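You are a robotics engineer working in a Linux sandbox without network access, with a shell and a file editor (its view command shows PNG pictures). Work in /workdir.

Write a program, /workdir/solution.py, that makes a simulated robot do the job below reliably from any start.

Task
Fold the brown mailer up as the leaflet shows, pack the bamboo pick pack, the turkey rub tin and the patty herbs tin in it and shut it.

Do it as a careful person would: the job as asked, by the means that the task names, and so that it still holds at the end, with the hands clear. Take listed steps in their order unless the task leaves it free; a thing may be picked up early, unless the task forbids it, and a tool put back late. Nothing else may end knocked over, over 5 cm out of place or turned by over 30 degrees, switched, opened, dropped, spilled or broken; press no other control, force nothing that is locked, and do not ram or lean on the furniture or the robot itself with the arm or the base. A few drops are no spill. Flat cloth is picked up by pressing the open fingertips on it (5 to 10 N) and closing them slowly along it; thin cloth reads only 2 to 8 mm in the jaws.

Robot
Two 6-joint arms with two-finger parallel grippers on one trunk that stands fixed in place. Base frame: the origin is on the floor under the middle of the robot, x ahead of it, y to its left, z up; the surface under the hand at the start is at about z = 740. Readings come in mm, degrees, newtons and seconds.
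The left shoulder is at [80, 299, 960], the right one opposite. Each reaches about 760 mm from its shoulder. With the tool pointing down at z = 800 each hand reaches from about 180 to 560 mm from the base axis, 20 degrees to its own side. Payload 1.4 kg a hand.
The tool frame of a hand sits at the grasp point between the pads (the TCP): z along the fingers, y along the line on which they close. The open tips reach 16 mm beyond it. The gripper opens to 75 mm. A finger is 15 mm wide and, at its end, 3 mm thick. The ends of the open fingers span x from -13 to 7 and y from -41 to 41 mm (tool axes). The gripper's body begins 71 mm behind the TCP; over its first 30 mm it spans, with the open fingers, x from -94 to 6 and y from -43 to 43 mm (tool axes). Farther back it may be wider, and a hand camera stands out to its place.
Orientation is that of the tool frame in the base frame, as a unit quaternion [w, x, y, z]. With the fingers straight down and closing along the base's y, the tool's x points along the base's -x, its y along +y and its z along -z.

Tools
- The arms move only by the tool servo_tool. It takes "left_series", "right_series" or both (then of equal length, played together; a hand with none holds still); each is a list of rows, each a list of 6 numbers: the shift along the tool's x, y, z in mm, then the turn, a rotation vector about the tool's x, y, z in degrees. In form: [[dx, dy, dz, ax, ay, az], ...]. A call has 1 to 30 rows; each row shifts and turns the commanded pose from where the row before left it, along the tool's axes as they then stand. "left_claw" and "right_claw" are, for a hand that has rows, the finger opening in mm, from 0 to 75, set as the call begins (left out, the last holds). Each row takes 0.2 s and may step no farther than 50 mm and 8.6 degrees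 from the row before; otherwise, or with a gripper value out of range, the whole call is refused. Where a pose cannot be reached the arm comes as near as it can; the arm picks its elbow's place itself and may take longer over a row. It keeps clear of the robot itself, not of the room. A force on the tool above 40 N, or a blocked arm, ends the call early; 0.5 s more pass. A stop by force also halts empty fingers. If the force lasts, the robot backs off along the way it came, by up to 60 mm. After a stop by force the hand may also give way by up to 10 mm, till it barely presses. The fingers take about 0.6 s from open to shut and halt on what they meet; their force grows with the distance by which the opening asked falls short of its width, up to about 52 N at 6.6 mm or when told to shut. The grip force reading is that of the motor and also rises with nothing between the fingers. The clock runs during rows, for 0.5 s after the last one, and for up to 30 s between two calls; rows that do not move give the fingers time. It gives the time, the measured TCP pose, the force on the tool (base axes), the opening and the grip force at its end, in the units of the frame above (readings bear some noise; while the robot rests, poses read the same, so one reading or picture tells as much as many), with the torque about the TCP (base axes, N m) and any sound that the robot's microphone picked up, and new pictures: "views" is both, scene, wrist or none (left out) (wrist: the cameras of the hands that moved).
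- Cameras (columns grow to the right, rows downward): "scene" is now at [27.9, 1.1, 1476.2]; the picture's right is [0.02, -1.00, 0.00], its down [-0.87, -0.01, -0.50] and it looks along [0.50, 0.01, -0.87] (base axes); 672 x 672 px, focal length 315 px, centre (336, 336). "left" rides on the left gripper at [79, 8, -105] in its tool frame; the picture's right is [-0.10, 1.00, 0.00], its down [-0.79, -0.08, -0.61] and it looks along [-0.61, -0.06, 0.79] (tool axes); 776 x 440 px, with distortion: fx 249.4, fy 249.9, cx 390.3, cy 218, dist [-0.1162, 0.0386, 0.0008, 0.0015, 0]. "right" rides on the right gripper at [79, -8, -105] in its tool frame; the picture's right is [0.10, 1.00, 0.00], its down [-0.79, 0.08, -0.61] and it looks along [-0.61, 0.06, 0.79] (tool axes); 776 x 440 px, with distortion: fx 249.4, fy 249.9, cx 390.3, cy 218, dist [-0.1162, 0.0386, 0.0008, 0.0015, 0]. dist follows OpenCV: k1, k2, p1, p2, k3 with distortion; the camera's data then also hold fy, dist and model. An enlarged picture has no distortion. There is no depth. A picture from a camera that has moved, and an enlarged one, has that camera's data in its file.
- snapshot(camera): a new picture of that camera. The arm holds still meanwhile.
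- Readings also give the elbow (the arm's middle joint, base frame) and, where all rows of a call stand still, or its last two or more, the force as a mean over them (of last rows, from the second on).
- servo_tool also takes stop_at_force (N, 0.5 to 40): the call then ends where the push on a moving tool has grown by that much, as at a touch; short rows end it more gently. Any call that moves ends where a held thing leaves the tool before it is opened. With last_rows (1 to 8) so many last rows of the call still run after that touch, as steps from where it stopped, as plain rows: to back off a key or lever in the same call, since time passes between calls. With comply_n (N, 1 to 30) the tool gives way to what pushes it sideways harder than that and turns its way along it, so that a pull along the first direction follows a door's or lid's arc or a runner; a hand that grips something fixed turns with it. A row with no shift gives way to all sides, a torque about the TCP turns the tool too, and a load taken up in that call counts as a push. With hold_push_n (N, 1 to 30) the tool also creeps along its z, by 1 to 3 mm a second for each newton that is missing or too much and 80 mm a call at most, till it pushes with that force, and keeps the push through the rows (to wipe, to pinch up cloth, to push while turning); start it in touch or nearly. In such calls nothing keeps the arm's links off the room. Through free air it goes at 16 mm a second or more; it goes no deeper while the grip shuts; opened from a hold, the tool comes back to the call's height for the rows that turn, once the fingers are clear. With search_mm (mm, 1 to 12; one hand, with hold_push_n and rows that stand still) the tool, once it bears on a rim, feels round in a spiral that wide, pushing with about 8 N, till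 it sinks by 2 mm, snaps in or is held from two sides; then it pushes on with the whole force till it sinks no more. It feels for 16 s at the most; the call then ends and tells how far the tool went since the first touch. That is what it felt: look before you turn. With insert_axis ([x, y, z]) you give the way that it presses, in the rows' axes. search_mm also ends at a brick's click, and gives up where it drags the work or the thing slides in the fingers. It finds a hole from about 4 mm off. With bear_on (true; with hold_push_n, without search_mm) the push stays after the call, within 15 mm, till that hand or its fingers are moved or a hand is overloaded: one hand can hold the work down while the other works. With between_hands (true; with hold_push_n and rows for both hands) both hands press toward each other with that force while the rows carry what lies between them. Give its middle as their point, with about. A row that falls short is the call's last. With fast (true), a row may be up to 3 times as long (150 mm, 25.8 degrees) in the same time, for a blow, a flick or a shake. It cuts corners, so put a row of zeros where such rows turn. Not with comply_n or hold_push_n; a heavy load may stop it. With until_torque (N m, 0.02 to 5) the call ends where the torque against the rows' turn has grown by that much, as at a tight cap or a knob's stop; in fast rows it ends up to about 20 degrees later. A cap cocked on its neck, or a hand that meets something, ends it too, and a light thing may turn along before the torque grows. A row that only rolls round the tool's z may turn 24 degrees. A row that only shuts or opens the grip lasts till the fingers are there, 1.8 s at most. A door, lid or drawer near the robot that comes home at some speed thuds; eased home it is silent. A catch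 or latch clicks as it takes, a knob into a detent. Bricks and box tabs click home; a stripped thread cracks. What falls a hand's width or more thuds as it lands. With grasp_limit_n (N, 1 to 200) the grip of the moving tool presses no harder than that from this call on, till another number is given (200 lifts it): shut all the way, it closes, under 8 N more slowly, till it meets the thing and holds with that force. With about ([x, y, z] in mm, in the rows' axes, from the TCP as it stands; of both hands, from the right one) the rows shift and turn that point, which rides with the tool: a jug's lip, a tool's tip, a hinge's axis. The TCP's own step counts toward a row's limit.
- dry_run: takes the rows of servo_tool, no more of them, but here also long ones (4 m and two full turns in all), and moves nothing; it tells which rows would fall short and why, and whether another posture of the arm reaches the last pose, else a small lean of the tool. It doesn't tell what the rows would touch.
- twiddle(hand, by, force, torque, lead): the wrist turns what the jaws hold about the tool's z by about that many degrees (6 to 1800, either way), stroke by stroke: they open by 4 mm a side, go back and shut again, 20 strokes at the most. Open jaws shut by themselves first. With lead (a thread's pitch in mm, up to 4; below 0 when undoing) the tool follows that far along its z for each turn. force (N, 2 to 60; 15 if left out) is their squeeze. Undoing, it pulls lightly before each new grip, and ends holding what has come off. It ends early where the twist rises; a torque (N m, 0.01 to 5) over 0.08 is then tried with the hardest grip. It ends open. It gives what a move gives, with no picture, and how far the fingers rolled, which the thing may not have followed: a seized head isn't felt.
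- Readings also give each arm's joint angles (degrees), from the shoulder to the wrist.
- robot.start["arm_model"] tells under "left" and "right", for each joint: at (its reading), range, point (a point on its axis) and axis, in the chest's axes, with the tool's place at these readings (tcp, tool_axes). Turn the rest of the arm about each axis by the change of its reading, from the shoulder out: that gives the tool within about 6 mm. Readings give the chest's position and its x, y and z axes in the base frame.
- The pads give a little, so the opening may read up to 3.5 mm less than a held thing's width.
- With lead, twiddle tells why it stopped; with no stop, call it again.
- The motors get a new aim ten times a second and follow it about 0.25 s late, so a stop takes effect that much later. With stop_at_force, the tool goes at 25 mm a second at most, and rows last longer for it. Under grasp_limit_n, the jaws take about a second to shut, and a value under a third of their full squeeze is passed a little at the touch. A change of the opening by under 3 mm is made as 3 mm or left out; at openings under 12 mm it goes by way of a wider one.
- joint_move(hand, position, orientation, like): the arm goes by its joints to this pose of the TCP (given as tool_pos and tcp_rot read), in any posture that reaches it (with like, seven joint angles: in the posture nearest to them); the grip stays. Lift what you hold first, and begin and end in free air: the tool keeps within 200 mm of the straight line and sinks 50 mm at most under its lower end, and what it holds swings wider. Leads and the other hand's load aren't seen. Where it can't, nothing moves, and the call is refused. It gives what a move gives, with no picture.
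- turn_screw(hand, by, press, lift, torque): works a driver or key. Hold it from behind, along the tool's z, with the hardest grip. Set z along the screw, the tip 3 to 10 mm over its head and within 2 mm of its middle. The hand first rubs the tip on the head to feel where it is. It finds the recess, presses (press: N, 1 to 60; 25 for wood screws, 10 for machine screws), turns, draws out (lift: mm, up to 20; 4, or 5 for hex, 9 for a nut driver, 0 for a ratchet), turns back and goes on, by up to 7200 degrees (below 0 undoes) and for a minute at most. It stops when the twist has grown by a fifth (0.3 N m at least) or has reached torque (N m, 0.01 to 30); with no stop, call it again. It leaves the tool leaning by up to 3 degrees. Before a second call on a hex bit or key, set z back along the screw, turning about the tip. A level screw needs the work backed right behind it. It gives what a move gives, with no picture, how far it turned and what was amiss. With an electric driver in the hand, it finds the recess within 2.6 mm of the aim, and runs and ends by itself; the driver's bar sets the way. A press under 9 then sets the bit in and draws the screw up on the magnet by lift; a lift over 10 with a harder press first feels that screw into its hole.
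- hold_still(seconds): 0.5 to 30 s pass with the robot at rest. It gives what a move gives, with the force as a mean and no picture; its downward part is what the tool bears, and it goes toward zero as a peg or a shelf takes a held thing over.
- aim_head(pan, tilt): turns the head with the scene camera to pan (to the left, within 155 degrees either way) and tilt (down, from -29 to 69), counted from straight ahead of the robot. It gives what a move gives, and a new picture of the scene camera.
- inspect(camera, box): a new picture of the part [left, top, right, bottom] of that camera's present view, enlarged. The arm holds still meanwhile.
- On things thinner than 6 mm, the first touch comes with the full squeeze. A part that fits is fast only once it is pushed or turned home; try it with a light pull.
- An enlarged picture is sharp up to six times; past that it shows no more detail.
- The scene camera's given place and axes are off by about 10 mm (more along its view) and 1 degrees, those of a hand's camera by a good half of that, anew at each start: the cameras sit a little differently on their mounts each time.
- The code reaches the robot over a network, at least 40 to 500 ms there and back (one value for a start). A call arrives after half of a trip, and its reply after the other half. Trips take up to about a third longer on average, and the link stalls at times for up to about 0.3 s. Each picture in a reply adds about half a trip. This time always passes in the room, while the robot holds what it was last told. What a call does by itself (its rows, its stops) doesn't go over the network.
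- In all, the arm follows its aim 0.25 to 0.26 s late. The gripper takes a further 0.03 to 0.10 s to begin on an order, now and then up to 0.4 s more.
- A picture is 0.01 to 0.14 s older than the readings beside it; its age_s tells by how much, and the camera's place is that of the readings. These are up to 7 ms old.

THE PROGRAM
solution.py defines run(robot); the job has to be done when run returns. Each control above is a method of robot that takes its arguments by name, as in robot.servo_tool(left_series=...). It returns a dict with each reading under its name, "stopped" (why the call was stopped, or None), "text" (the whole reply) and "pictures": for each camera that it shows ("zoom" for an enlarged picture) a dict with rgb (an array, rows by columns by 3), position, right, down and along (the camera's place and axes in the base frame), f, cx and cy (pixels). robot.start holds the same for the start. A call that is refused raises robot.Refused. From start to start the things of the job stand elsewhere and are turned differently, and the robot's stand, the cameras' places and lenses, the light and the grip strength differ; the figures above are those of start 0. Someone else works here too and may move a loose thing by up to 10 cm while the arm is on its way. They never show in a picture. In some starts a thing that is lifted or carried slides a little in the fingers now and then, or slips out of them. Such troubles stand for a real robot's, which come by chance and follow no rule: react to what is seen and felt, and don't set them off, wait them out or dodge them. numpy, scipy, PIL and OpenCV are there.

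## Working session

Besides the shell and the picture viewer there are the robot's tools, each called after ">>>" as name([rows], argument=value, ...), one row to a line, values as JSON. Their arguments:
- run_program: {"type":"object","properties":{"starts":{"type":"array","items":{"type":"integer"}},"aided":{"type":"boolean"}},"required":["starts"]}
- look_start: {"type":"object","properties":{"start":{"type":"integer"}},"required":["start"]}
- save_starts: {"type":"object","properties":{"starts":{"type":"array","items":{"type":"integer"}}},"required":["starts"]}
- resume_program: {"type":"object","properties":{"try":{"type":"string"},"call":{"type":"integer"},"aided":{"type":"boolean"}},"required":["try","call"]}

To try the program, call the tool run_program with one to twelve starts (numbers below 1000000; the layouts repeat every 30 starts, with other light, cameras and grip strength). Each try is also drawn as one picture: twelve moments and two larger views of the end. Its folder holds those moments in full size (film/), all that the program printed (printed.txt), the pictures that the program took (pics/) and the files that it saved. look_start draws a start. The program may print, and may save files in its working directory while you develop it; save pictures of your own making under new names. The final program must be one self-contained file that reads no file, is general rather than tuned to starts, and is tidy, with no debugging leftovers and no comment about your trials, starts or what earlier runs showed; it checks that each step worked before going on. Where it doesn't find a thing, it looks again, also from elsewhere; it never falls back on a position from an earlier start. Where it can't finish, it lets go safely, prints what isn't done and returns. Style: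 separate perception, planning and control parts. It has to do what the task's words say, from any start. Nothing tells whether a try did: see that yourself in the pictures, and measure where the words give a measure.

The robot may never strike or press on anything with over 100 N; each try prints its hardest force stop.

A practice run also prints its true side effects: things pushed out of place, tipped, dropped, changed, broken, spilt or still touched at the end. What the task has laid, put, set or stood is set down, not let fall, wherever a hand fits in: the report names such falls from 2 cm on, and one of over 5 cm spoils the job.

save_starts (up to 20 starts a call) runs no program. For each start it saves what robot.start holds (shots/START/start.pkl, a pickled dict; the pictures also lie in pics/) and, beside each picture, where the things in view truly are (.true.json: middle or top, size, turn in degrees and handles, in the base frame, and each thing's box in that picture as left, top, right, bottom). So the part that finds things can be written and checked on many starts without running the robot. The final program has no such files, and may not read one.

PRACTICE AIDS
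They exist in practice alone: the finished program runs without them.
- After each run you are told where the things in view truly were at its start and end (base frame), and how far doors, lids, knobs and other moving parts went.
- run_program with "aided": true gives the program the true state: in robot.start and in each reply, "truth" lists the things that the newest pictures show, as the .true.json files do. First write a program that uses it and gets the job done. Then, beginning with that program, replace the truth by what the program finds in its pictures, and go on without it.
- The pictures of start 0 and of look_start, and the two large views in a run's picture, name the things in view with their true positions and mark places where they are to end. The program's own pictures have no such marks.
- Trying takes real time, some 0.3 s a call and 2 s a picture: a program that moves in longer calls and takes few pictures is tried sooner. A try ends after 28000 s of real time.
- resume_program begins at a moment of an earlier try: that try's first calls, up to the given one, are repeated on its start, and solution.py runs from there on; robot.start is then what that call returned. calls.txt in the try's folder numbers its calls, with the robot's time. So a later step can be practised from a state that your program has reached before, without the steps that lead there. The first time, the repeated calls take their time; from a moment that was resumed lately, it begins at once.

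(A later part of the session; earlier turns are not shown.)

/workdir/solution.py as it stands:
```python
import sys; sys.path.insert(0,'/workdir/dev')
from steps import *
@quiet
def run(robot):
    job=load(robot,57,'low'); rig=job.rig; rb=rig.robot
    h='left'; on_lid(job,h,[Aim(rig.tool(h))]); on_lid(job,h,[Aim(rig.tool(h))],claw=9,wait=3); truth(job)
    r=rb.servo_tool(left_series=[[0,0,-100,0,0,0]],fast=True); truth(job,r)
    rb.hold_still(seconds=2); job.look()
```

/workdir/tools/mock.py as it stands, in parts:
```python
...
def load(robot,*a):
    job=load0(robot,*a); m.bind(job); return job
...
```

```bash
cd /workdir; cat dev/steps.py dev/harness.py dev/vis.py tools/mock.py tools/mock_check.py
```

```text
from harness import *
def back_wall(job):
    rig=job.rig; h='left'; m=job.mailer; out=m.direction('floor',-1,0,0); W=lambda *a,**k:wing_grip(m,*a,depth=30,**k)
    path=[(15,42,12),(30,40,2),(45,35,-10),(60,28,-20),(75,20,-28),(90,10,-33),(102,3,-36)]
    job.work(h,*[W(*p,push=2.2) for p in path],W(111,0,-36,push=0.7,weight=3.5),speed=90); job.mailer=m.folded({'back':114,'wing-':0}); job.note('114',h)
    job.stop_holding(); rig.line('right',shifted(rig.tool('right'),-230*out+[0,0,30]),speed=200)
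    m=m.moved(on_table(415,-80,-79)); job.work(h,W(118,-3,-36,weight=4.2),W(138,-13,-36,weight=3.3),speed=80); job.mailer=m.folded({'back':136,'wing-':-8,'lid':7}); job.look()
    m=job.mailer; b0=m.angles['back']; H=WingHold(m,rig.tool(h))
    rig.swing({'right':backed_off(back_press(m,b0,gap=15).tool,50)}); job.work('right',back_press(m,b0,gap=15),back_press(m,b0,gap=0),speed=90); job.note('touch','right')
    F=min(28,rig.strongest('right',DOWN,TIP)); log('F',rig.strongest('right',DOWN,TIP))
    steps=[(142,8,3,-10,2),(148,15,0,-12,1),(153,F,-4,-12,0)]
    rig.follow({'right':[back_press(m,b,f) for b,f,_,_,_ in steps],'left':[H.aim(m,b,l,w,g) for b,_,l,w,g in steps]},speed=60,wait=15); job.note('155','right'); job.note('155','left'); truth(job)
    rig.follow({'right':[back_press(m,153,F)],'left':[H.aim(m,153,-34,-6,push=-3)]},speed=60); job.note('lid','right'); job.note('lid','left'); job.look()
    rig.follow({'right':[back_press(m,148,3),back_press(m,132,gap=15)],'left':[H.aim(m,148,-22,-6,1),H.aim(m,132,-10,-4,1.5)]},speed=90)
    rig.line('right',backed_off(rig.goal['right'].tool,70),speed=200); job.stand_by('right')
    job.work(h,H.aim(m,112,-10,0,1),H.aim(m,98,-10,4,.5)); truth(job); save(job,'over')
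    m=m.moved(on_table(430,-20,-63))
    job.work(h,H.aim(m,75,-10,10,1),H.aim(m,50,-10,18,1.5),speed=80); job.mailer=m.folded({'back':73,'lid':-10}).rocked(22); job.look()
def front_wall(job):
    rig=job.rig; h='right'; job.gripped='front'
    p=job.mailer.place; tilt=np.degrees(np.arcsin(-p[2,1])); log('tilt',tilt)
    flat=job.mailer.rocked(-tilt); G=lambda t,a,w=0:wall_grip(flat.rocked(t).folded({'front':a-t}),h,w)
    rig.swing({h:backed_off(G(tilt,40).tool,60)},claws={h:72}); job.work(h,G(tilt,40),speed=80); job.note('at',h); truth(job)
    job.work(h,G(tilt,40),claw=0,wait=4); job.note('grip',h); truth(job)
    if not MOCK and not 1<rig.opening(h)<4: raise Trouble('front grip')
    T=rig.tool('left'); job.work('left',T,claw=30,wait=2); job.work('left',shifted(T,job.mailer.direction('wing-',-50,0,0)),speed=150); job.park('left')
    flat=flat.moved(on_table(420,0,-81)); job.work(h,G(tilt,40))
    job.work(h,G(tilt/2,50,2),G(0,58,3.5),G(0,80,3.5),G(0,100,3.5),G(0,80,10),speed=70); job.note('80',h)
    job.mailer=flat.folded({'front':80,'wing-':10}); job.holder=h; job.look()
def carry_to(job,place,front,weight=10):
    g,job.holder=job.holder,None
    job.work(g,wall_grip(job.mailer,g,2)); job.mailer=job.mailer.moved(place).folded({'front':front})
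    job.work(g,wall_grip(job.mailer,g,2),wall_grip(job.mailer,g,weight),speed=60); job.holder=g; job.look()
def hand_over(job):
    rig=job.rig; g=job.holder; h=other(g); job.gripped='front'
    G=wall_grip(job.mailer,h)
    rig.swing({h:shifted(backed_off(G.tool,70),[0,0,10])},claws={h:45}); job.work(h,G,speed=90); rig.settle(h,within=2); job.note('at',h)
    job.work(h,G,claw=0,grasp_limit_n=200,wait=3); job.note('grip',h,rig.reply[h+'_finger_force'])
    job.holder=None; rig.follow({h:[wall_grip(job.mailer,h,5)],g:[Aim(rig.goal[g].tool)]}); job.holder=h
    T=rig.tool(g); job.work(g,T,claw=35,wait=2); job.work(g,backed_off(T,75),speed=150); job.stand_by(g)
def ears(job,h):
    for wall in ('front','back'):
        job.sweep(ear_sweep(job.mailer.folded({'back':max(job.mailer.angles['back'],76)}),h,wall),155,82); job.look()
def heel(job,a=45):
    g,job.holder=job.holder,None; home=on_table(420,0,-90)
    m=job.mailer.folded({'front':80}); job.work(g,wall_grip(m,g))
    m=m.moved(on_table(415,outward(g)*40,-90-outward(g)*5)); S=SIDES[side_of(other(g))]
    job.work(g,heeling(m,g,0,0),*[heeling(m,g,v,2.6*min(v/15,1)) for v in np.linspace(0,a,5)[1:]],speed=100); job.note('heeled',g); truth(job)
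    job.mailer=m.folded({'outer'+S:17,'front':91}).moved(home)
    job.work(g,*[heeling(m,g,v,1.5*max(v-20,0)/25) for v in np.linspace(a,0,5)[1:]],wall_grip(job.mailer.folded({'front':80}),g,2),wall_grip(job.mailer,g,10),speed=100)
    job.holder=g; job.look()
def repush(job,h,a=92):
    rig=job.rig; S=SIDES[side_of(h)]; m=job.mailer; b=m.angles['back']; G=ear_grip(m,h); job.gripped='back_ear'+S
    rig.swing({h:backed_off(G.tool,70)},claws={h:40}); job.work(h,G,speed=90); job.work(h,G,claw=0,grasp_limit_n=20,wait=4); job.note('ear',h); truth(job)
    st=lambda v:m.folded({'back':v,'back_ear'+S:88})
    job.work(h,ear_grip(st((a+b)/2),h,1),ear_grip(st(a),h,4),speed=60); job.note('up',h); truth(job)
    job.work(h,ear_grip(st(a),h,2),claw=30,grasp_limit_n=200,wait=3); job.work(h,ear_grip(st(a),h)); job.work(h,backed_off(rig.goal[h].tool,70),speed=150); job.mailer=st(86); job.stand_by(h); job.look(); job.gripped='front'
def raise_side(job,h):
    rig=job.rig; S=SIDES[side_of(h)]
    a=job.mailer.angles['outer'+S]
    if a<8: raise Trouble('heel')
    r=Roll(job.mailer,h)
    rig.swing({h:backed_off(r.raising(a,gap=30).tool,30)},claws={h:0}); job.work(h,r.raising(a,gap=25),r.raising(a,gap=3),speed=90)
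    job.work(h,*[r.raising(v,1.8*min((v-a)/20,1)) for v in np.linspace(a,90,7)[1:]],speed=80); job.note('raised',h); truth(job)
def close_side(job,h):
    rig=job.rig; r=Roll(job.mailer,h); S=SIDES[side_of(h)]
    job.work(h,r.rolling(45),claw=75,wait=2); job.note('45',h); truth(job)
    job.work(h,*[r.rolling(v) for v in (60,75,90,105,120,130)],speed=60); job.note('130',h); truth(job)
    job.work(h,r.straddling(30,3),claw=40,speed=60,wait=2); job.note('40',h); truth(job)
    job.work(h,r.straddling(24,2),claw=25,speed=30,wait=1); job.note('25',h); truth(job)
    job.work(h,r.straddling(30,-1),claw=0,speed=20,wait=5); job.note('pinch',h,rig.reply[h+'_finger_force']); truth(job)
    job.work(h,r.straddling(28,0),claw=0,grasp_limit_n=5,wait=3); job.note('light',h,rig.reply[h+'_finger_force']); truth(job)
    for z,f in ((22,9),(16,14)):
        job.work(h,r.straddling(z,f),wait=3); job.note('press',h,[k for k in rig.reply if 'left' not in k and 'right' not in k]); truth(job)
        if 'click' in rig.reply['text']: break
    job.work(h,r.straddling(22),claw=35,grasp_limit_n=200,wait=3); job.mailer=job.mailer.folded({k+S:90 for k in ('outer','rim','inner','front_ear','back_ear')}); truth(job)
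    job.work(h,backed_off(r.straddling(22).tool,20),r.straddling(95),speed=150); job.stand_by(h); job.look()
def clamp_lid(job,h):
    rig=job.rig; L=LidHand(h); m=job.mailer; job.gripped='lid'
    T=L.clamp(m).tool; T=pose(T[:3,3],L.clamp(m.folded({'lid':-6})).tool[:3,:3])
    rig.swing({h:backed_off(T,100)},claws={h:55}); rig.settle(h,within=2); job.work(h,T,speed=90); job.note('at',h); truth(job)
    job.work(h,L.clamp(m),claw=0,wait=4); job.note('clamp',h); job.mailer=m.folded({'lid':12}); job.work(h,L.clamp(m,5),L.clamp(job.mailer,5),speed=60); job.holder=h; job.look()
def on_lid(job,h,aims,states=None,claw=None,**k):
    g=other(h); G=job.rig.goal[g]
    held=[(LidHand(g).clamp(states[i],5) if states else Aim(G.tool,5*DOWN,G.point)).against(a) for i,a in enumerate(aims)]
    if not job.rig.follow({h:aims,g:held},claws=None if claw is None else {h:claw},**k): raise Trouble('stopped')
def fold_wing(job,h):
    rig=job.rig; L=LidHand(h); m=job.mailer; a=m.angles[L.wing]; job.holder=other(h)
    ready=L.folding(m,a,gap=22); rig.swing({h:backed_off(ready.tool,40)},claws={h:75}); on_lid(job,h,[ready,L.folding(m,a,gap=6)],speed=90)
    on_lid(job,h,[L.folding(m,v,3.3*min((v-a)/15,1)) for v in np.linspace(a,130,11)[1:]],speed=80); job.note('130',h); job.note('130',other(h)); truth(job)
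    on_lid(job,h,[L.pinching(m,0)],claw=45,speed=40,wait=1); job.note('45',h); truth(job)
    on_lid(job,h,[L.pinching(m,0)],claw=0,wait=4); job.note('pinch',h); truth(job)
    job.mailer=m.folded({L.wing:176}); rig.follow({h:[L.clamp(m,4)],other(h):[LidHand(other(h)).clamp(m,1)]}); job.holder=h; job.look()
def let_go_lid(job,h,opening=30):
    rig=job.rig; L=LidHand(h); m=job.mailer; job.holder=other(h)
    on_lid(job,h,[Aim(rig.tool(h))]); on_lid(job,h,[Aim(rig.tool(h))],claw=opening,wait=2); on_lid(job,h,[Aim(backed_off(L.clamp(m).tool,95 if m.angles[L.wing]<45 else 60))],speed=120); truth(job)
def lower_lid(job,lid):
    m=job.mailer; states=[m.moved(blend(m.place,on_table(470,0,-85),t)).folded({'lid':m.angles['lid']+t*(lid-m.angles['lid'])}) for t in np.linspace(0,1,6)[1:]]
    job.rig.follow({h:[LidHand(h).clamp(s,2.5) for s in states] for h in HANDS},speed=70); job.mailer=states[-1]; job.note('low','left'); job.note('low','right'); job.look()
def tuck_in(job):
    rig=job.rig; h='left'; m=job.mailer; sw=tuck_sweep(m); a=sw.start
    ready=sw.aim(a,gap=16); rig.swing({h:backed_off(ready.tool,50)},claws={h:0}); on_lid(job,h,[ready,sw.aim(a,gap=2)],speed=90)
    on_lid(job,h,[sw.aim(v,sw.force(v)) for v in np.linspace(a,122,11)[1:]],speed=70); job.note('tuck',h,sw.lag(122,rig.tool(h))); job.note('tuck','right'); truth(job); save(job,'tucked')
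def shut(job):
    rig=job.rig; h='left'; m=job.mailer
    states=[m.folded({'lid':v}) for v in np.linspace(m.angles['lid'],66,4)[1:]]; F=tuck_sweep(m).force(122)
    on_lid(job,h,[tuck_sweep(s).aim(122,F) for s in states],states,speed=50); job.note('down',h); job.note('down','right'); truth(job)
    m=job.mailer=states[-1].folded({'tuck':102}); sw=tuck_sweep(m)
    on_lid(job,h,[sw.aim(108,1),sw.aim(100,gap=15)],speed=70); job.look(); m=job.mailer
    on_lid(job,h,[Aim(shifted(rig.goal[h].tool,[0,0,55])),lid_press(m,gap=15),lid_press(m,2)],speed=90); job.note('top',h); truth(job)
    L=LidHand('right'); T=rig.tool('right'); job.holder=h
    rig.line('right',T); rig.line('right',T,claw=16,wait=3); truth(job); rig.line('right',backed_off(T,70),speed=100); job.stand_by('right'); job.holder=None; job.look()
    m=job.mailer; job.work(h,*[lid_press(m.folded({'lid':v}),f) for v,f in ((75,4),(83,5),(90,7),(90,12))],speed=50,wait=3); job.note('home',h); truth(job)
    m=job.mailer=m.folded({'lid':90,'tuck':90}); job.work(h,lid_press(m),lid_press(m,gap=50),speed=80); job.stand_by(h); job.look()
import sys, os, time, pickle, glob
import core
from core import *
np.set_printoptions(precision=1,suppress=True,linewidth=200)
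MOCK=False
LOG=open('log.txt','a'); T0=time.time()
def log(*a): print(*a,file=LOG,flush=True)
class Wrap:
    def __init__(s,robot,n=0): s.r=robot; s.n=n; s.start=robot.start; s.Refused=robot.Refused; s.last=robot.start; s.truth={}
    def __getattr__(s,k):
        def f(**kw):
            s.n+=1; r=getattr(s.r,k)(**kw); s.last=r
            for t in r.get('truth') or []: s.truth[t['name']]=t
            sh=[q for q in r if 'out of reach' in q]
            if sh or r.get('stopped'): log('  !!',s.n,k,r.get('stopped'),[(q[:5],str(r[q])[:150]) for q in sh])
            snd=[l for l in r['text'].split('\n') if 'sound' in l or 'click' in l or 'heard' in l]
            if snd: log('  sound',s.n,snd)
            return r
        return f
def truth(job,r=None):
    r=r or job.rig.robot.last; o=''
    for t in r.get('truth') or []:
        n=t['name']
        if n=='brown mailer': o=f"box {t['centre']} {t['yaw']:.0f} tilt {t['tilt']} "+o
        elif 'now' in t: o+=f"{''.join(w[0] for w in n.split()[2:])}={t['now']:.0f} " if abs(t['now'])>.5 else ''
    log('   T',job.rig.robot.n,o)
def status(job,h,tag='',point=TIP):
    rig=job.rig; I=inverse(job.mailer.place); p=carry(I,carry(rig.tool(h),point)); g=carry(I,carry(rig.goal[h].tool,point))
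    log(job.rig.robot.n,tag,h[0],'goal',g,'at',p,'push',I[:3,:3]@rig.push(h,point),'w',rig.opening(h),f"t={rig.reply['time']:.0f} real={time.time()-T0:.0f}")
def zoom(job,half=260,at=(0,40,30)):
    rig=job.rig; v=job.scene0; c=v.pixels(carry(job.mailer.place,at)); d=np.linalg.norm(carry(job.mailer.place,at)-v.camera[:3,3]); k=half*v.focal[0]/d
    w=rig.view('scene',[c[0]-k,c[1]-k,c[0]+k,c[1]+k]); truth(job); return w
def save(job,name):
    rb=job.rig.robot; job.rig.robot=None
    pickle.dump((rb.n,job),open(f'ck_{name}.pkl','wb')); job.rig.robot=rb; log('CHECKPOINT',name,'call',rb.n)
def load(robot,run,name):
    n,job=pickle.load(open(glob.glob(f'/workdir/runs/{run:03d}_*/ck_{name}.pkl')[0],'rb')); job.rig.robot=Wrap(robot,n)
    if not hasattr(job.rig,'leads'): job.rig.leads={h:(job.rig.joints[h],np.zeros(6)) for h in HANDS}
    if not hasattr(job,'holder'): job.holder=None
    return job
NAMES={'front wall':'front','back wall':'back','lid':'lid','tuck flap':'tuck'}
for a,b in (('front ear','front_ear'),('back ear','back_ear'),('outer wall','outer'),('wall top','rim'),('inner wall','inner'),('lid wing','wing')):
    NAMES['right '+a]=b+'+'; NAMES['left '+a]=b+'-'
PIV={'wing':(87,172.8),'front_ear':(95,-88.8),'back_ear':(95,88.8),'rim':(161.2,0),'outer':(98.2,0),'inner':(168,0),'lid':(0,119.5),'tuck':(0,229),'back':(0,56.4),'front':(0,-56.4)}
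def true_mailer(things,old=None):
    """Mailer in the true base frame from a truth list."""
    ang={NAMES[t['name'][13:]]:t['now'] for t in things if 'now' in t}
    m=[t for t in things if t['name']=='brown mailer']
    place=on_table(*m[0]['centre'][:2],m[0]['yaw']) if m else old.place
    ml=Mailer(np.eye(4),{**(old.angles if old else {}),**ang}); src=[];dst=[]
    for t in things:
        n=NAMES.get(t['name'][13:])
        if not n: continue
        k=PANELS[n].parent; ok=True
        while k!='floor': ok&=k in ang; k=PANELS[k].parent
        if ok: p=PIV[n.rstrip('+-')]; src.append(ml.point(n,p[0]*(-1 if n[-1]=='-' else 1),p[1],1.4)); dst.append(t['pivot'])
    if m: src.append((0,0,1.4)); dst.append(m[0]['centre'])
    if len(src)>=3:
        v=minimise(lambda v:np.r_[(carry(place@twist(v),src)-dst).ravel(),v[3:]*.1],np.zeros(6),5); place=place@twist(v)
    if np.degrees(np.arccos(min(place[2,2],1)))<1.2 and place[2,3]<742: place=on_table(*place[:2,3],yaw_of(place))
    ml.place=place
    return ml,ang
def fmt(a): return ' '.join(f'{k}={v:.0f}' for k,v in a.items() if abs(v)>.7)
def use_truth(job,views=('scene',),quiet=False):
    """Dev only: sets job.mailer from the truth (through the gauge job.gauge)."""
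    if MOCK: return
    things={}
    for v in views:
        if v=='scene':
            c=job.scene0.pixels(carry(job.mailer.place,(0,40,60))); k=125
            job.rig.view('scene',[c[0]-k,c[1]-k,c[0]+k,c[1]+k])
        else: job.rig.view(v)
        for t in job.rig.robot.last.get('truth') or []: things[t['name']]=t
    old=Mailer(inverse(job.gauge)@job.mailer.place,job.mailer.angles)
    ml,ang=true_mailer(list(things.values()),old); job.mailer=Mailer(job.gauge@ml.place,ml.angles); m=things.get('brown mailer',{})
    if not quiet: log('   T',job.rig.robot.n,job.mailer.place[:2,3],f'{yaw_of(job.mailer.place):.1f}',f"tilt {m.get('tilt')}" if m.get('tilt') else '',fmt(ang))
def closeup(job,h,c,half=22):
    if MOCK: return
    rig=job.rig; a=rig.arms[h]; p=carry(inverse(a.seat()),c); u=p[:2]/p[2]*249.4+[390,218]
    v=rig.view(h,[u[0]-half*1.4,u[1]-half,u[0]+half*1.4,u[1]+half]); im=v.raw.astype(float); im=np.clip((im/np.percentile(im,97))**.6*240,0,255).astype(np.uint8)
    cv2.imwrite(f'close_{rig.robot.n:03d}.png',im[...,::-1]); truth(job)
def quiet(f):
    import traceback
    def run(robot):
        try: f(robot)
        except Exception as e:
            log('EXC',[f'{os.path.basename(t.filename)}:{t.lineno}' for t in traceback.extract_tb(e.__traceback__)[1:]],repr(e))
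            if MOCK: raise
    return run


def look(job,*views):
    use_truth(job,views or ('scene',))
def note(job,tag,h,*more):
    if not MOCK:
        rig=job.rig; g=rig.goal[h]; I=job.mailer.place[:3,:3].T
        log(' ',rig.robot.n,tag,h[0],'off',I@(rig.point(h,g.point)-carry(g.tool,g.point)),'push',I@rig.push(h,g.point),'w',rig.opening(h),*more,f"t={rig.reply['time']:.0f}")
Job.look=look; Job.note=note
"""Offline hand model, clearances and drawings."""
import sys; sys.path.insert(0,'/workdir/dev')
from core import *
from scipy.spatial import cKDTree, ConvexHull
def finger_section(z): return np.interp(-z,[-16,0,20,50,71],[-7,-13,-32,-62,-94]), 3+0.22*(16-z)
def hand_parts(w,hand='left'):
    parts=[]; zs=[16,0,-20,-50,-71]
    for s in (-1,1):
        for a,b in zip(zs,zs[1:]):
            parts.append(('f+' if s>0 else 'f-',np.array([[x,s*y,z] for z in (a,b) for x in (finger_section(z)[0],6) for y in (w/2,w/2+finger_section(z)[1])])))
    box=lambda x0,x1,y0,y1,z0,z1:np.array([[x,y,z] for x in (x0,x1) for y in (y0,y1) for z in (z0,z1)],float)
    h=max(45,w/2+22); parts.append(('rail',box(-94,6,-h,h,-105,-71)))
    parts.append(('motor',np.array([[-44+32*cos(a),32*sin(a),z] for a in range(0,360,45) for z in (-105,-250)])))
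    c=8 if hand=='left' else -8
    parts.append(('cam',box(70,100,c-16,c+16,-126,-95))); parts.append(('boom',box(-10,80,-14,14,-135,-115)))
    return parts
_cache={}
def hand_cloud(w,hand='left'):
    k=(round(w),hand)
    if k not in _cache:
        rng=np.random.default_rng(0); pts=[];names=[]
        for n,p in hand_parts(w,hand):
            H=ConvexHull(p); q=[p]
            for t in H.simplices:
                a,b,c=p[t]; m=int(max(np.linalg.norm(b-a),np.linalg.norm(c-a),np.linalg.norm(c-b))/(3 if p[:,2].max()>-10 else 7))+1
                q.append(np.array([a+(b-a)*i/m+(c-a)*j/m for i in range(m+1) for j in range(m+1-i)]))
            q=np.unique(np.round(np.vstack(q)/(1 if p[:,2].max()>-10 else 2))*(1 if p[:,2].max()>-10 else 2),axis=0); pts.append(q); names+=[n]*len(q)
        _cache[k]=(np.vstack(pts),np.array(names))
    return _cache[k]
def panel_dist(p,panel):
    """signed-ish distance of points (flat frame) to the slab of a panel"""
    o=panel.outline; a=o; b=np.roll(o,-1,0); d=b-a
    r=p[:,None,:2]-a[None]; t=np.clip((r*d).sum(-1)/(d*d).sum(-1),0,1); e=np.linalg.norm(r-t[...,None]*d,axis=-1).min(1)
    cross=((a[None,:,1]>p[:,None,1])!=(b[None,:,1]>p[:,None,1]))&(p[:,None,0]<d[None,:,0]*(p[:,None,1]-a[None,:,1])/(d[None,:,1]+1e-12)+a[None,:,0])
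    e[cross.sum(1)%2==1]=0; h=np.abs(p[:,2]-1.5)-1.5
    return np.where(e==0,h,np.hypot(e,np.maximum(h,0)))
def clear(tool,w,mailer,hand='left',limit=8,tipz=8):
    """{panel: (dist, part, tool point)} for what comes nearer than limit; tips (z>tipz) are listed apart"""
    pts,names=hand_cloud(w,hand); P=carry(tool,pts); out={}
    for n,F in [(n,mailer.frame(n)) for n in PANELS]:
        q=carry(inverse(F),P); near=np.abs(q[:,2])<limit+3
        if not near.any(): continue
        d=panel_dist(q[near],PANELS[n]); tip=pts[near][:,2]>tipz
        for tag,m in (('',~tip),('@tip',tip)):
            if m.any() and d[m].min()<limit: i=np.flatnonzero(m)[d[m].argmin()]; out[n+tag]=(round(d[i],1),names[near][i],pts[near][i].round().astype(int).tolist())
    z=P[:,2]-TABLE_Z; m=pts[:,2]<=tipz
    if z[m].min()<limit: out['table']=(round(z[m].min(),1),names[m][z[m].argmin()])
    return out
def arm_cloud(arm,q,w,hand):
    tool,pts,_=arm.chain(q); c=[carry(tool,hand_cloud(w,hand)[0][::3])]; r=[np.zeros(len(c[0]))]
    for a,b in ((pts[2],pts[3]),(pts[3],pts[4])): c.append(a+np.linspace(0,1,15)[:,None]*(b-a)); r.append(np.full(15,40.))
    return np.vstack(c),np.concatenate(r)
def hands_gap(arms,qs,ws):
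    (a,ra),(b,rb)=[arm_cloud(arms[h],qs[h],ws[h],h) for h in HANDS]; best=1e9
    for m in (rb==0,rb>0):
        d,i=cKDTree(b[m]).query(a); best=min(best,(d-ra-rb[m][i]).min())
    return best
def draw(mailer,tools,views=((-150,25),(-90,0),(180,0),(180,89)),size=330,span=460,centre=(0,30,70),extra=()):
    """tools: list of (pose, opening, hand). views: (azimuth of the eye in the mailer frame, elevation)."""
    ims=[]; I=inverse(mailer.place)
    polys=[]
    for n,F in [(n,mailer.frame(n)) for n in PANELS]: o=PANELS[n].outline; polys.append((carry(I@F,np.c_[o,np.full(len(o),1.5)]),(90,150,205),False))
    for T,w,h in tools:
        for n,p in hand_parts(w,h): polys.append((carry(I@T,p),(200,120,60) if h=='left' else (90,170,90),True))
    for p in extra: polys.append((np.asarray(p,float),(60,60,220),True))
    for az,el in views:
        eye=rot_z(az)@rot_y(-el)@[1,0,0]; r=rot_z(az)@[0,1,0]; u=np.cross(eye,r); im=np.full((size,size,3),255,np.uint8)
        for p,col,hull in sorted(polys,key=lambda t:t[0].mean(0)@eye):
            q=((np.c_[(p-centre)@r,-(p-centre)@u]*size/span+size/2)*8).astype(np.int32)
            if hull: q=cv2.convexHull(q)[:,0]
            o=im.copy(); cv2.fillPoly(o,[q],col,cv2.LINE_AA,3); im=cv2.addWeighted(o,.55,im,.45,0); cv2.polylines(im,[q],True,tuple(int(c*.5) for c in col),1,cv2.LINE_AA,3)
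        ims.append(im)
    return np.hstack(ims)
def nominal_arms():
    import pickle; s=pickle.load(open('/workdir/shots/14/start.pkl','rb'))
    return {h:ArmModel(s['arm_model'][h],np.array(s['chest position']),inverse(read_pose(s,h))@camera_pose(s['pictures'][h])) for h in HANDS}
ARMS=nominal_arms()
def reach(hand,T):
    a=ARMS[hand]; q=a.solve(T,ready_joints(hand),a.as_read)
    return (None,-99) if q is None else (q,round(a.margin(q)))
"""Runs solution.py against a perfect kinematic robot without pictures: catches reach errors."""
import sys,os,pickle,glob,runpy,traceback; sys.path.insert(0,'/workdir/dev'); os.chdir('/tmp'); open('log.txt','w')
import harness, core
from core import *
class Mock:
    Refused=Exception; start=None
    def bind(s,job): s.job=job; s.rig=job.rig; s.T=dict(job.rig.sent); s.q={h:job.rig.read_joints(h) for h in HANDS}; s.w={h:job.rig.opening(h) for h in HANDS}; s.t=0
    def reply(s):
        r=dict(stopped=None,text='',time=s.t,pictures={})
        for h in HANDS:
            x,y,z,w=Rotation.from_matrix(s.T[h][:3,:3]).as_quat(); q=s.q[h]
            r.update({h+'_tool_pos':s.T[h][:3,3],h+'_tcp_rot':[w,x,y,z],h+'_joint angles':[q[0],q[1],0,*q[2:]],h+'_grip_width':s.w[h],h+'_ft_force':[0,0,0],h+'_finger_force':0})
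        return r
    def servo_tool(s,**k):
        for h in HANDS:
            for row in k.get(h+'_series',[]):
                assert np.linalg.norm(row[:3])<=50 and np.linalg.norm(row[3:])<=8.6,row
            s.w[h]=k.get(h+'_claw',s.w[h])
        if os.environ.get('GAP'): import vis; print('gap',s.rig.robot.n,round(vis.hands_gap(s.rig.arms,s.q,s.w)),{h[0]:s.T[h][:3,3].round() for h in HANDS},{h[0]:s.q[h].round() for h in HANDS})
        for h in HANDS:
            if k.get(h+'_series'): s.q[h]=s.rig.joints[h]; s.T[h]=s.rig.arms[h].as_read(s.q[h])
        s.t+=.7+.2*max(len(k.get(h+'_series',[])) for h in HANDS)
        return s.reply()
    def hold_still(s,**k): return s.reply()
    def snapshot(s,camera,box=None):
        p=dict(rgb=np.zeros((8,8,3),np.uint8),position=[0,0,1500],right=[0,-1,0],down=[-1,0,0],along=[0,0,-1],f=300,cx=4,cy=4); r=s.reply(); r['pictures']={camera:p,'zoom':p}; return r
    inspect=snapshot
m=Mock(); m.start=pickle.load(open('/workdir/shots/14/start.pkl','rb')); load0=harness.load; init0=core.Job.__init__
def init(job,robot): init0(job,robot); m.bind(job)
core.Job.__init__=init
def load(robot,*a):
    job=load0(robot,*a); m.bind(job); return job
harness.load=load; harness.MOCK=True; core.Job.calibrate=lambda *a,**k:None
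exec(open('/workdir/tools/mock_check.py').read())
try: runpy.run_path(sys.argv[1] if len(sys.argv)>1 else '/workdir/solution.py')['run'](m); print('mock ok',round(m.t),'s')
except Exception as e: print('MOCK FAIL',[f'{os.path.basename(f.filename)}:{f.lineno}' for f in traceback.extract_tb(e.__traceback__) if 'solution' in f.filename or 'core' in f.filename],repr(e))
# clearance checks along mocked moves; CL=limit (mm), DRAW=call,call,.. -> /tmp/a.png
import vis
LIM=float(os.environ.get('CL',6)); DRAW=[int(v) for v in os.environ.get('DRAW','').split(',') if v]; IMS=[]
LAST=[None]; frame0=Mailer.frame; aim0=Aim.__init__
def frame(s,n): LAST[0]=s; return frame0(s,n)
def aim_init(s,*a,**k): aim0(s,*a,**k); s.state=LAST[0]
Mailer.frame=frame; Aim.__init__=aim_init
follow0=Rig.follow; swing0=Rig.swing
def where():
    return '>'.join(f'{f.name}:{f.lineno}' for f in traceback.extract_stack() if ('solution' in f.filename or f.filename.endswith('core.py') or 'steps' in f.filename) and f.name not in('work','line'))[-46:]
def check(rig,samples,claws):
    keep=LAST[0]; worst={}; ws={h:(claws or {}).get(h,m.w[h]) for h in HANDS}; q=dict(rig.joints); gap=1e9; marg=99
    for tools,state in samples:
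        for h,T in tools.items():
            r=rig.arms[h].solve(T,q[h]); q[h]=q[h] if r is None else r; marg=min(marg,rig.arms[h].margin(q[h]))
            for k,v in vis.clear(T,ws[h],state,h,LIM,tipz=-3).items():
                if h==m.job.holder and k in('floor','table') or k==getattr(m.job,'gripped',0): continue
                if '@' not in k and v[0]<worst.get((h[0],k),(99,))[0]: worst[h[0],k]=v[:2]
            P=carry(T,vis.hand_cloud(ws[h],h)[0]); d=np.hypot(np.maximum(P[:,0]-135,0),np.maximum(np.abs(P[:,2]-880)-15,0)).min()
            if d<25 and d<worst.get((h[0],'plate'),(99,))[0]: worst[h[0],'plate']=(round(d),'')
        gap=min(gap,vis.hands_gap(rig.arms,q,ws))
    txt=' '.join(f'{h}:{k}={v[0]:.0f}{v[1]}' for (h,k),v in worst.items())+(f' GAP={gap:.0f}' if gap<25 else '')+(f' JOINT={marg:.0f}{[q[h].round().tolist() for h in tools]}' if marg<8 else '')
    if txt or os.environ.get('ALL'): print(rig.robot.n+1,where(),txt)
    if rig.robot.n+1 in DRAW:
        tools,state=samples[-1]; IMS.append(vis.draw(state,[(rig.arms[h].truly(q[h]),ws[h],h) for h in HANDS])); cv2.imwrite('/tmp/a.png',np.vstack(IMS))
    LAST[0]=keep
def mix(a,b,t): return Mailer(blend(a.place,b.place,t),{k:a.angles[k]+t*(b.angles[k]-a.angles[k]) for k in a.angles})
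def follow(rig,paths,speed=120,claws=None,**k):
    hs=[h for h in paths if h!=m.job.holder] or list(paths); h=hs[0]; prev={g:rig.goal[g].tool for g in paths}; ps=None; samples=[]
    for i in range(max(map(len,paths.values()))):
        a={g:p[min(i,len(p)-1)] for g,p in paths.items()}; st=getattr(a[h],'state',None) or m.job.mailer; T={g:getattr(x,'tool',x) for g,x in a.items()}
        if ps is not None or not isinstance(a[h],Aim): samples.append(({g:blend(prev[g],T[g],.5) for g in T},mix(ps or st,st,.5)))
        samples.append((T,st)); prev,ps=T,st
    check(rig,samples,claws); return follow0(rig,paths,speed,claws,**k)
def swing(rig,goals,claws=None):
    ends={h:rig.arms[h].solve(g,ready_joints(h)) for h,g in goals.items()}
    if all(e is not None for e in ends.values()):
        check(rig,[({h:rig.arms[h].truly(rig.joints[h]+t*(e-rig.joints[h])) for h,e in ends.items()},m.job.mailer) for t in np.linspace(.15,1,7)],claws)
    return swing0(rig,goals,claws)
Rig.follow=follow; Rig.swing=swing
```

```bash
cd /workdir; ls runs | tr '\n' ' '; for r in 016 039 054 056 057 058; do echo "--- $r"; cat runs/${r}_*/solution.py; done; echo; cat /tmp/t.py; cat /tmp/t2.py
```

```text
003_start21 004_start14 005_start14 006_start14 007_start14 008_start14 009_start14 010_start14 011_start14 012_start14 013_start14 014_start14 015_start14 016_start14 017_start14 018_start14 019_start14 019_start21 020_start14 020_start21 021_start14 021_start21 022_start14 023_start14 024_start14 025_start14 026_start14 027_start14 028_start14 029_start14 030_start14 031_start14 032_start14 033_start14 034_start14 035_start14 036_start14 037_start14 038_start14 039_start14 040_start14 041_start14 042_start14 043_start14 044_start14 045_start14 046_start14 047_start14 048_start14 049_start14 050_start14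 051_start14 052_start14 053_start14 054_start14 055_start14 056_start14 057_start14 058_start14 059_start14 --- 016
import sys; sys.path.insert(0,'/workdir/dev')
from harness import *
def run(robot):
    job=load(robot,15,'centred'); rig=job.rig
    c=np.array([6,0,16.])
    def drag(goal,N):
        start=job.mailer.place; d=wrap(yaw_of(goal)-yaw_of(start))
        spots={h:carry(inverse(start),start[:3,3]+rot_z(-d/2)@[0,outward(h)*100,3]) for h in HANDS}
        R={h:hand_turn(-outward(h)*45,30) for h in HANDS}
        at=lambda h,s:carry(blend(start,goal,s),spots[h])
        A=lambda h,p,n=0:Aim(tool_at(p,R[h],c),[0,0,-n],c)
        rig.swing({h:A(h,at(h,0)+[0,0,40]).tool for h in HANDS},claws={h:0 for h in HANDS})
        rig.follow({h:[A(h,at(h,0)+[0,0,4]),A(h,at(h,0),N)] for h in HANDS},speed=60)
        tip=lambda h:carry(rig.tool(h),c)
        ends={h:carry(goal@inverse(start),tip(h))*[1,1,0]+[0,0,743] for h in HANDS}
        rig.follow({h:[A(h,at(h,s),N) for s in (.25,.5,.75,1)] for h in HANDS},speed=80); use_truth(job)
        lead={h:ends[h].copy() for h in HANDS}
        for i in range(3):
            for h in HANDS: lead[h]+=(ends[h]-tip(h))*[1,1,0]
            log({h:ends[h]-tip(h) for h in HANDS})
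            rig.follow({h:[A(h,lead[h],N)] for h in HANDS},speed=80)
        use_truth(job)
        here={h:tip(h) for h in HANDS}
        rig.follow({h:[A(h,here[h],N),A(h,here[h]),A(h,here[h]+[0,0,40])] for h in HANDS}); use_truth(job); log('goal',goal[:2,3],yaw_of(goal))
    drag(on_table(420,0,-90),5)
    job.park('left','right'); use_truth(job)
    save(job,'centred')
--- 039
import sys; sys.path.insert(0,'/workdir/dev')
from harness import *
@quiet
def run(robot):
    job=load(robot,16,'centred'); rig=job.rig; h='left'; job.gripped='wing-'
    job.hold('right','lid',(40,150),(15,25,45)); job.look()
    job.pry(h,Pry(job.mailer,h,'wing-','wing-',(141.8,184),27),5.0,2.2,45)
    job.mailer=job.mailer.folded({'wing-':18}); job.look(h)
    if job.mailer.angles['wing-']<10: return
    m=job.mailer; G=wing_grip(m,0,42,20); out=m.direction('floor',-1,0,0)
    job.work(h,shifted(G.tool,45*out+[0,0,8]),claw=50); job.work(h,shifted(G.tool,28*out)); rig.settle(h,within=2); job.work(h,G,speed=50); job.note('scoop',h); job.look(h)
    job.work(h,G,claw=0,grasp_limit_n=20,wait=4); job.mailer=m.folded({'wing-':42}); job.note('grip',h); job.look(h)
    if not MOCK and not 1<rig.opening(h)<4: return
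    job.stop_holding(); job.hold('right','floor',(60,-25),(30,32,10)); job.look(); save(job,'wing')
    m=job.mailer
    path=[(15,42,12),(30,40,2),(45,35,-10),(60,28,-20),(75,20,-28),(90,10,-33),(102,3,-36)]
    job.work(h,*[wing_grip(m,*p,push=2.2) for p in path],speed=90); job.note('102',h)
    job.work(h,wing_grip(m,114,0,-36,push=0.7,weight=3.5)); job.mailer=m.folded({'back':114,'wing-':0}); job.note('114',h); job.look()
    job.stop_holding(); rig.line('right',shifted(rig.tool('right'),-230*out+[0,0,30]),speed=200); job.look()
    m=m.moved(on_table(440,-60,-85)); job.work(h,wing_grip(m,118,-3,-36,weight=4.2),speed=80); job.mailer=m.folded({'back':118}); job.look()
    for b,w in ((135,-12),(150,-21),(162,-28)):
        job.work(h,wing_grip(m,b,w,-36,weight=max(0.28/.125/abs(cos(b)),3.0)),speed=80); job.note(b,h); job.look()
    job.work(h,*[wing_grip(m,b,w,-36,weight=f) for b,w,f in ((150,-21,2.5),(135,-11,2),(120,-3,2),(100,3,1),(85,10,0.5))]); job.note('back',h); job.look(); save(job,'over')
--- 054
import sys; sys.path.insert(0,'/workdir/dev')
from steps import *
@quiet
def run(robot):
    job=load(robot,39,'wing'); job.gripped='wing-'; job.holder='right'
    back_wall(job); save(job,'vee')
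    front_wall(job); save(job,'front')
    ears(job,'left'); save(job,'ears1')
    hand_over(job); carry_to(job,on_table(420,0,-99),80); save(job,'swap')
    ears(job,'right'); save(job,'ears2')
    job.park('right'); heel(job); repush(job,'right'); save(job,'ready')
    raise_side(job,'right'); close_side(job,'right'); save(job,'closed')
--- 056
import sys; sys.path.insert(0,'/workdir/dev')
from steps import *
@quiet
def run(robot):
    job=load(robot,54,'ready')
    raise_side(job,'right'); close_side(job,'right'); save(job,'side1')
    hand_over(job); job.park('left'); heel(job); save(job,'heeled2')
    raise_side(job,'left'); close_side(job,'left'); save(job,'side2')
    g,job.holder=job.holder,None; job.work(g,wall_grip(job.mailer.folded({'front':88}),g)); T=job.rig.tool(g); job.work(g,T,claw=30,wait=2); job.work(g,backed_off(T,75),speed=150); job.stand_by(g); job.look(); save(job,'box')
--- 057
import sys; sys.path.insert(0,'/workdir/dev')
from steps import *
@quiet
def run(robot):
    job=load(robot,56,'box')
    clamp_lid(job,'left'); fold_wing(job,'right'); save(job,'wing1')
    let_go_lid(job,'left'); fold_wing(job,'left'); save(job,'wing2')
    lower_lid(job,53); save(job,'low')
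    let_go_lid(job,'left',18); job.mailer=job.mailer.folded({'wing-':90}); job.look()
    tuck_in(job); shut(job)
    job.rig.robot.hold_still(seconds=10); job.look()
--- 058
import sys; sys.path.insert(0,'/workdir/dev')
from steps import *
@quiet
def run(robot):
    job=load(robot,57,'tucked')
    shut(job)
    job.rig.robot.hold_still(seconds=10); job.look(); job.rig.robot.hold_still(seconds=30); job.look()

import sys,pickle,json,glob; sys.path.insert(0,'/workdir/dev')
from core import *
np.set_printoptions(precision=2,suppress=True,linewidth=200)
ims=[]; H=[]; res={}
for s in range(32):
    st=pickle.load(open(f'/workdir/shots/{s}/start.pkl','rb'))
    for cam in ('left','right','scene'):
        p=st['pictures'][cam]; v=View(p,camera_pose(p),cam); tr={t['name']:t for t in json.load(open(glob.glob(f'/workdir/shots/{s}/pics/*{cam}.true.json')[0]))['things']}
        H.append(v.table_hue); items={}
        for it in ITEMS:
            f=find_item(v,it); t=tr.get(it.name)
            if f: items[it]=f[0]
            if f and t: res.setdefault((cam=='scene',it.name),[]).append((np.linalg.norm(f[0][:2,3]-t['centre'][:2]),f[1],0 if it.round else abs(wrap(2*(yaw_of(f[0])-t['yaw']))/2)))
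            elif f: print('false',s,cam,it.name,f[0][:2,3],f[1])
            elif t and 'box' in t and cam=='scene': print('missed',s,cam,it.name,t['box'])
    b=tr['brown mailer']; T=Table(v,on_table(*b['centre'][:2],b['yaw']),items)
    im=np.nan_to_num(v.from_above(T.XS,T.YS,740))[...,::-1].astype(np.uint8).copy(); im[T._room==0,2]=200; im[int((T.front-100)/5),::2]=255
    ims.append(cv2.putText(im[::-1,::-1].copy(),f'{s} {T.front:.0f}',(2,14),0,.5,(0,255,255),1))
print(np.percentile(H,[0,10,50,90,100],axis=0).T)
for k,v in res.items(): v=np.array(v); print(k,len(v),(v[:,1]>.8).sum(),np.percentile(v[v[:,1]>.8][:,[0,2]],[50,100],axis=0).T.ravel(),'worst',v[:,0].max())
cv2.imwrite('/tmp/a.png',np.vstack([np.hstack(ims[i:i+6]) for i in range(0,30,6)]))
import sys,pickle,json,glob; sys.path.insert(0,'/workdir/dev')
from core import *
from PIL import Image
np.set_printoptions(precision=2,suppress=True,linewidth=200)
def vw(f):
    p=json.load(open(f.replace('.png','.json'))); p['rgb']=np.array(Image.open(f).convert('RGB')); return View(p,camera_pose(p),'x')
rows=[]
for f in ['runs/056_start14/pics/286_zoom.png','runs/054_start14/pics/160_zoom.png']+[glob.glob(f'shots/{s}/pics/*{c}.png')[0] for s,c in ((3,'left'),(3,'right'),(1,'scene'),(16,'left'),(16,'right'),(21,'scene'))]:
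    v=vw(f); print(f,v.table_hue); row=[]
    for it in ITEMS:
        g=v.hue_gap(v.rgb,it.colour); m=cv2.blur((g<.5).astype(np.float32),(15,15)); y,x=np.unravel_index(m.argmax(),m.shape); r=find_item(v,it)
        k=50 if 'scene' not in f else 25; y=np.clip(y,k,v.size[1]-k); x=np.clip(x,k,v.size[0]-k)
        a=cv2.resize(v.raw[y-k:y+k,x-k:x+k,::-1],(150,150)); b=cv2.resize(cv2.applyColorMap(np.clip(g[y-k:y+k,x-k:x+k]*255,0,255).astype(np.uint8),cv2.COLORMAP_JET),(150,150))
        if r:
            cv2.polylines(a,[cv2.convexHull(((v.pixels(carry(r[0],it.corners))+.5-[x-k,y-k])*75/k).astype(np.int32))],True,(255,255,255)); cv2.putText(a,f'{r[1]:.2f}',(2,12),0,.45,(0,255,255))
        row+=[a,b]
    rows.append(np.hstack(row))
cv2.imwrite('/tmp/a.png',np.hstack([np.vstack(rows[:4]),np.vstack(rows[4:])]))
```

View /workdir/start0/pics/000_scene.png

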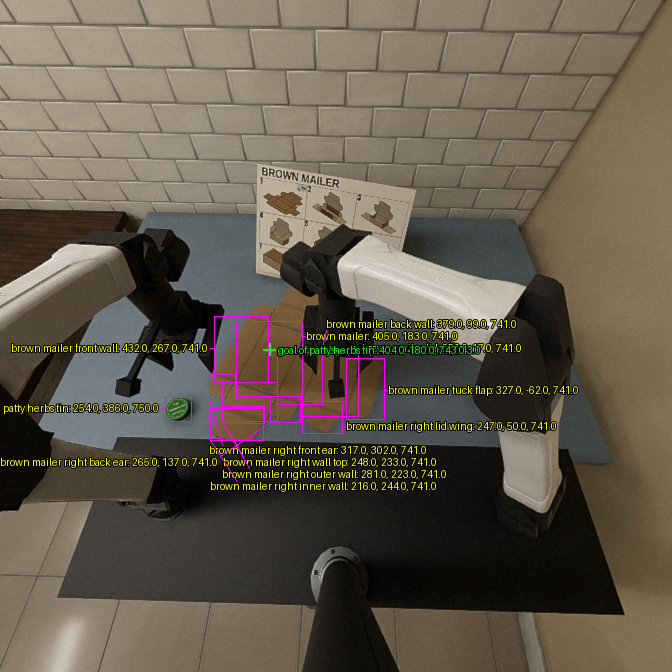

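```bash
cd /workdir; sed -i 's/^for k,v in res.items.*$//' /tmp/t.py; python3 /tmp/t.py | tail -40; python3 - <<'E'
import json,glob
for s in range(30):
    tr={}
    for f in glob.glob(f'shots/{s}/pics/*.true.json'):
        for t in json.load(open(f))['things']: tr[t['name']]=t
    print(s,' | '.join(f"{n[:6]} {t['centre'][0]:.0f},{t['centre'][1]:.0f},{t.get('yaw',0):.0f}" for n,t in sorted(tr.items()) if 'centre' in t and not n.startswith('brown mailer ')))
E
```

```text
missed 2 scene bamboo pick pack [364, 302, 370, 313]
missed 7 scene turkey rub tin [222, 371, 248, 392]
missed 9 scene bamboo pick pack [416, 320, 450, 347]
missed 9 scene patty herbs tin [251, 287, 260, 301]
missed 12 scene patty herbs tin [209, 341, 219, 363]
missed 17 scene bamboo pick pack [426, 289, 456, 307]
missed 19 scene patty herbs tin [255, 295, 274, 310]
missed 20 scene turkey rub tin [228, 314, 237, 332]
missed 23 scene patty herbs tin [190, 321, 205, 341]
missed 29 scene patty herbs tin [237, 282, 254, 298]
missed 31 scene bamboo pick pack [435, 329, 462, 364]
[[-0.17 -0.11 -0.06 -0.02  0.08]
 [-0.1  -0.04 -0.01  0.06  0.09]]
0 bamboo 307,-386,104 | brown  405,183,162 | patty  254,386,116 | turkey 460,465,68
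1 bamboo 327,-425,-45 | brown  469,-163,-22 | patty  297,198,-27 | turkey 429,238,101
2 bamboo 683,-179,89 | brown  402,73,-95 | patty  694,239,-56 | turkey 555,317,122
3 bamboo 516,-296,-5 | brown  429,49,-105 | patty  389,363,18 | turkey 603,217,-145
4 bamboo 439,-454,-17 | brown  499,-43,150 | patty  341,241,-113 | turkey 436,249,-65
5 bamboo 281,-362,81 | brown  437,-40,-177 | patty  360,211,-125 | turkey 516,178,57
6 bamboo 498,-500,-166 | brown  406,-168,-100 | patty  530,182,107 | turkey 397,121,66
7 bamboo 462,-415,144 | brown  335,-148,-92 | patty  423,174,-139 | turkey 324,147,25
8 bamboo 495,-155,-100 | brown  329,107,-101 | patty  311,419,-155 | turkey 416,393,94
9 bamboo 495,-243,62 | brown  469,72,-106 | patty  536,377,88 | turkey 356,432,-14
10 bamboo 417,-372,156 | brown  369,30,-144 | patty  331,307,52 | turkey 456,281,-32
11 bamboo 562,-300,132 | brown  452,11,-74 | patty  520,358,161 | turkey 592,252,-80
12 bamboo 341,-354,-152 | brown  464,-2,-179 | patty  409,239,83 | turkey 325,204,-71
13 bamboo 477,-376,-66 | brown  385,28,-110 | patty  554,234,90 | turkey 453,363,59
14 bamboo 556,-266,-41 | brown  439,76,-91 | patty  692,356,65 | turkey 604,272,77
15 bamboo 607,-293,-132 | brown  563,113,66 | patty  482,458,-72 | turkey 341,398,-35
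16 bamboo 376,-341,-5 | brown  481,-12,70 | patty  439,298,-61 | turkey 533,299,92
17 bamboo 608,-318,-103 | brown  362,-54,-97 | patty  592,135,168 | turkey 369,287,47
18 bamboo 558,-295,140 | brown  412,-51,-102 | patty  602,376,-101 | turkey 409,274,-125
19 bamboo 640,-199,-79 | brown  421,48,-86 | patty  570,287,-11 | turkey 336,340,-32
20 bamboo 547,-414,171 | brown  478,-98,-116 | patty  443,159,159 | turkey 549,235,-22
21 bamboo 298,-325,-160 | brown  404,-71,-58 | patty  413,246,133 | turkey 560,331,-73
22 bamboo 327,-326,-34 | brown  456,42,-173 | patty  383,233,-52 | turkey 370,410,-37
23 bamboo 272,-358,62 | brown  469,-67,-30 | patty  464,299,-42 | turkey 279,168,173
24 bamboo 587,-289,0 | brown  454,-99,49 | patty  361,288,-160 | turkey 626,165,104
25 bamboo 669,-246,119 | brown  448,130,-117 | patty  550,410,114 | turkey 379,426,-96
26 bamboo 305,-414,-23 | brown  448,-113,-15 | patty  283,72,-152 | turkey 384,294,89
27 bamboo 568,-327,41 | brown  473,-37,-111 | patty  673,228,8 | turkey 489,278,-2
28 bamboo 472,-413,-5 | brown  480,-184,-17 | patty  324,172,-38 | turkey 510,186,139
29 bamboo 289,-156,100 | brown  495,-77,-40 | patty  473,387,28 | turkey 280,379,-31
```

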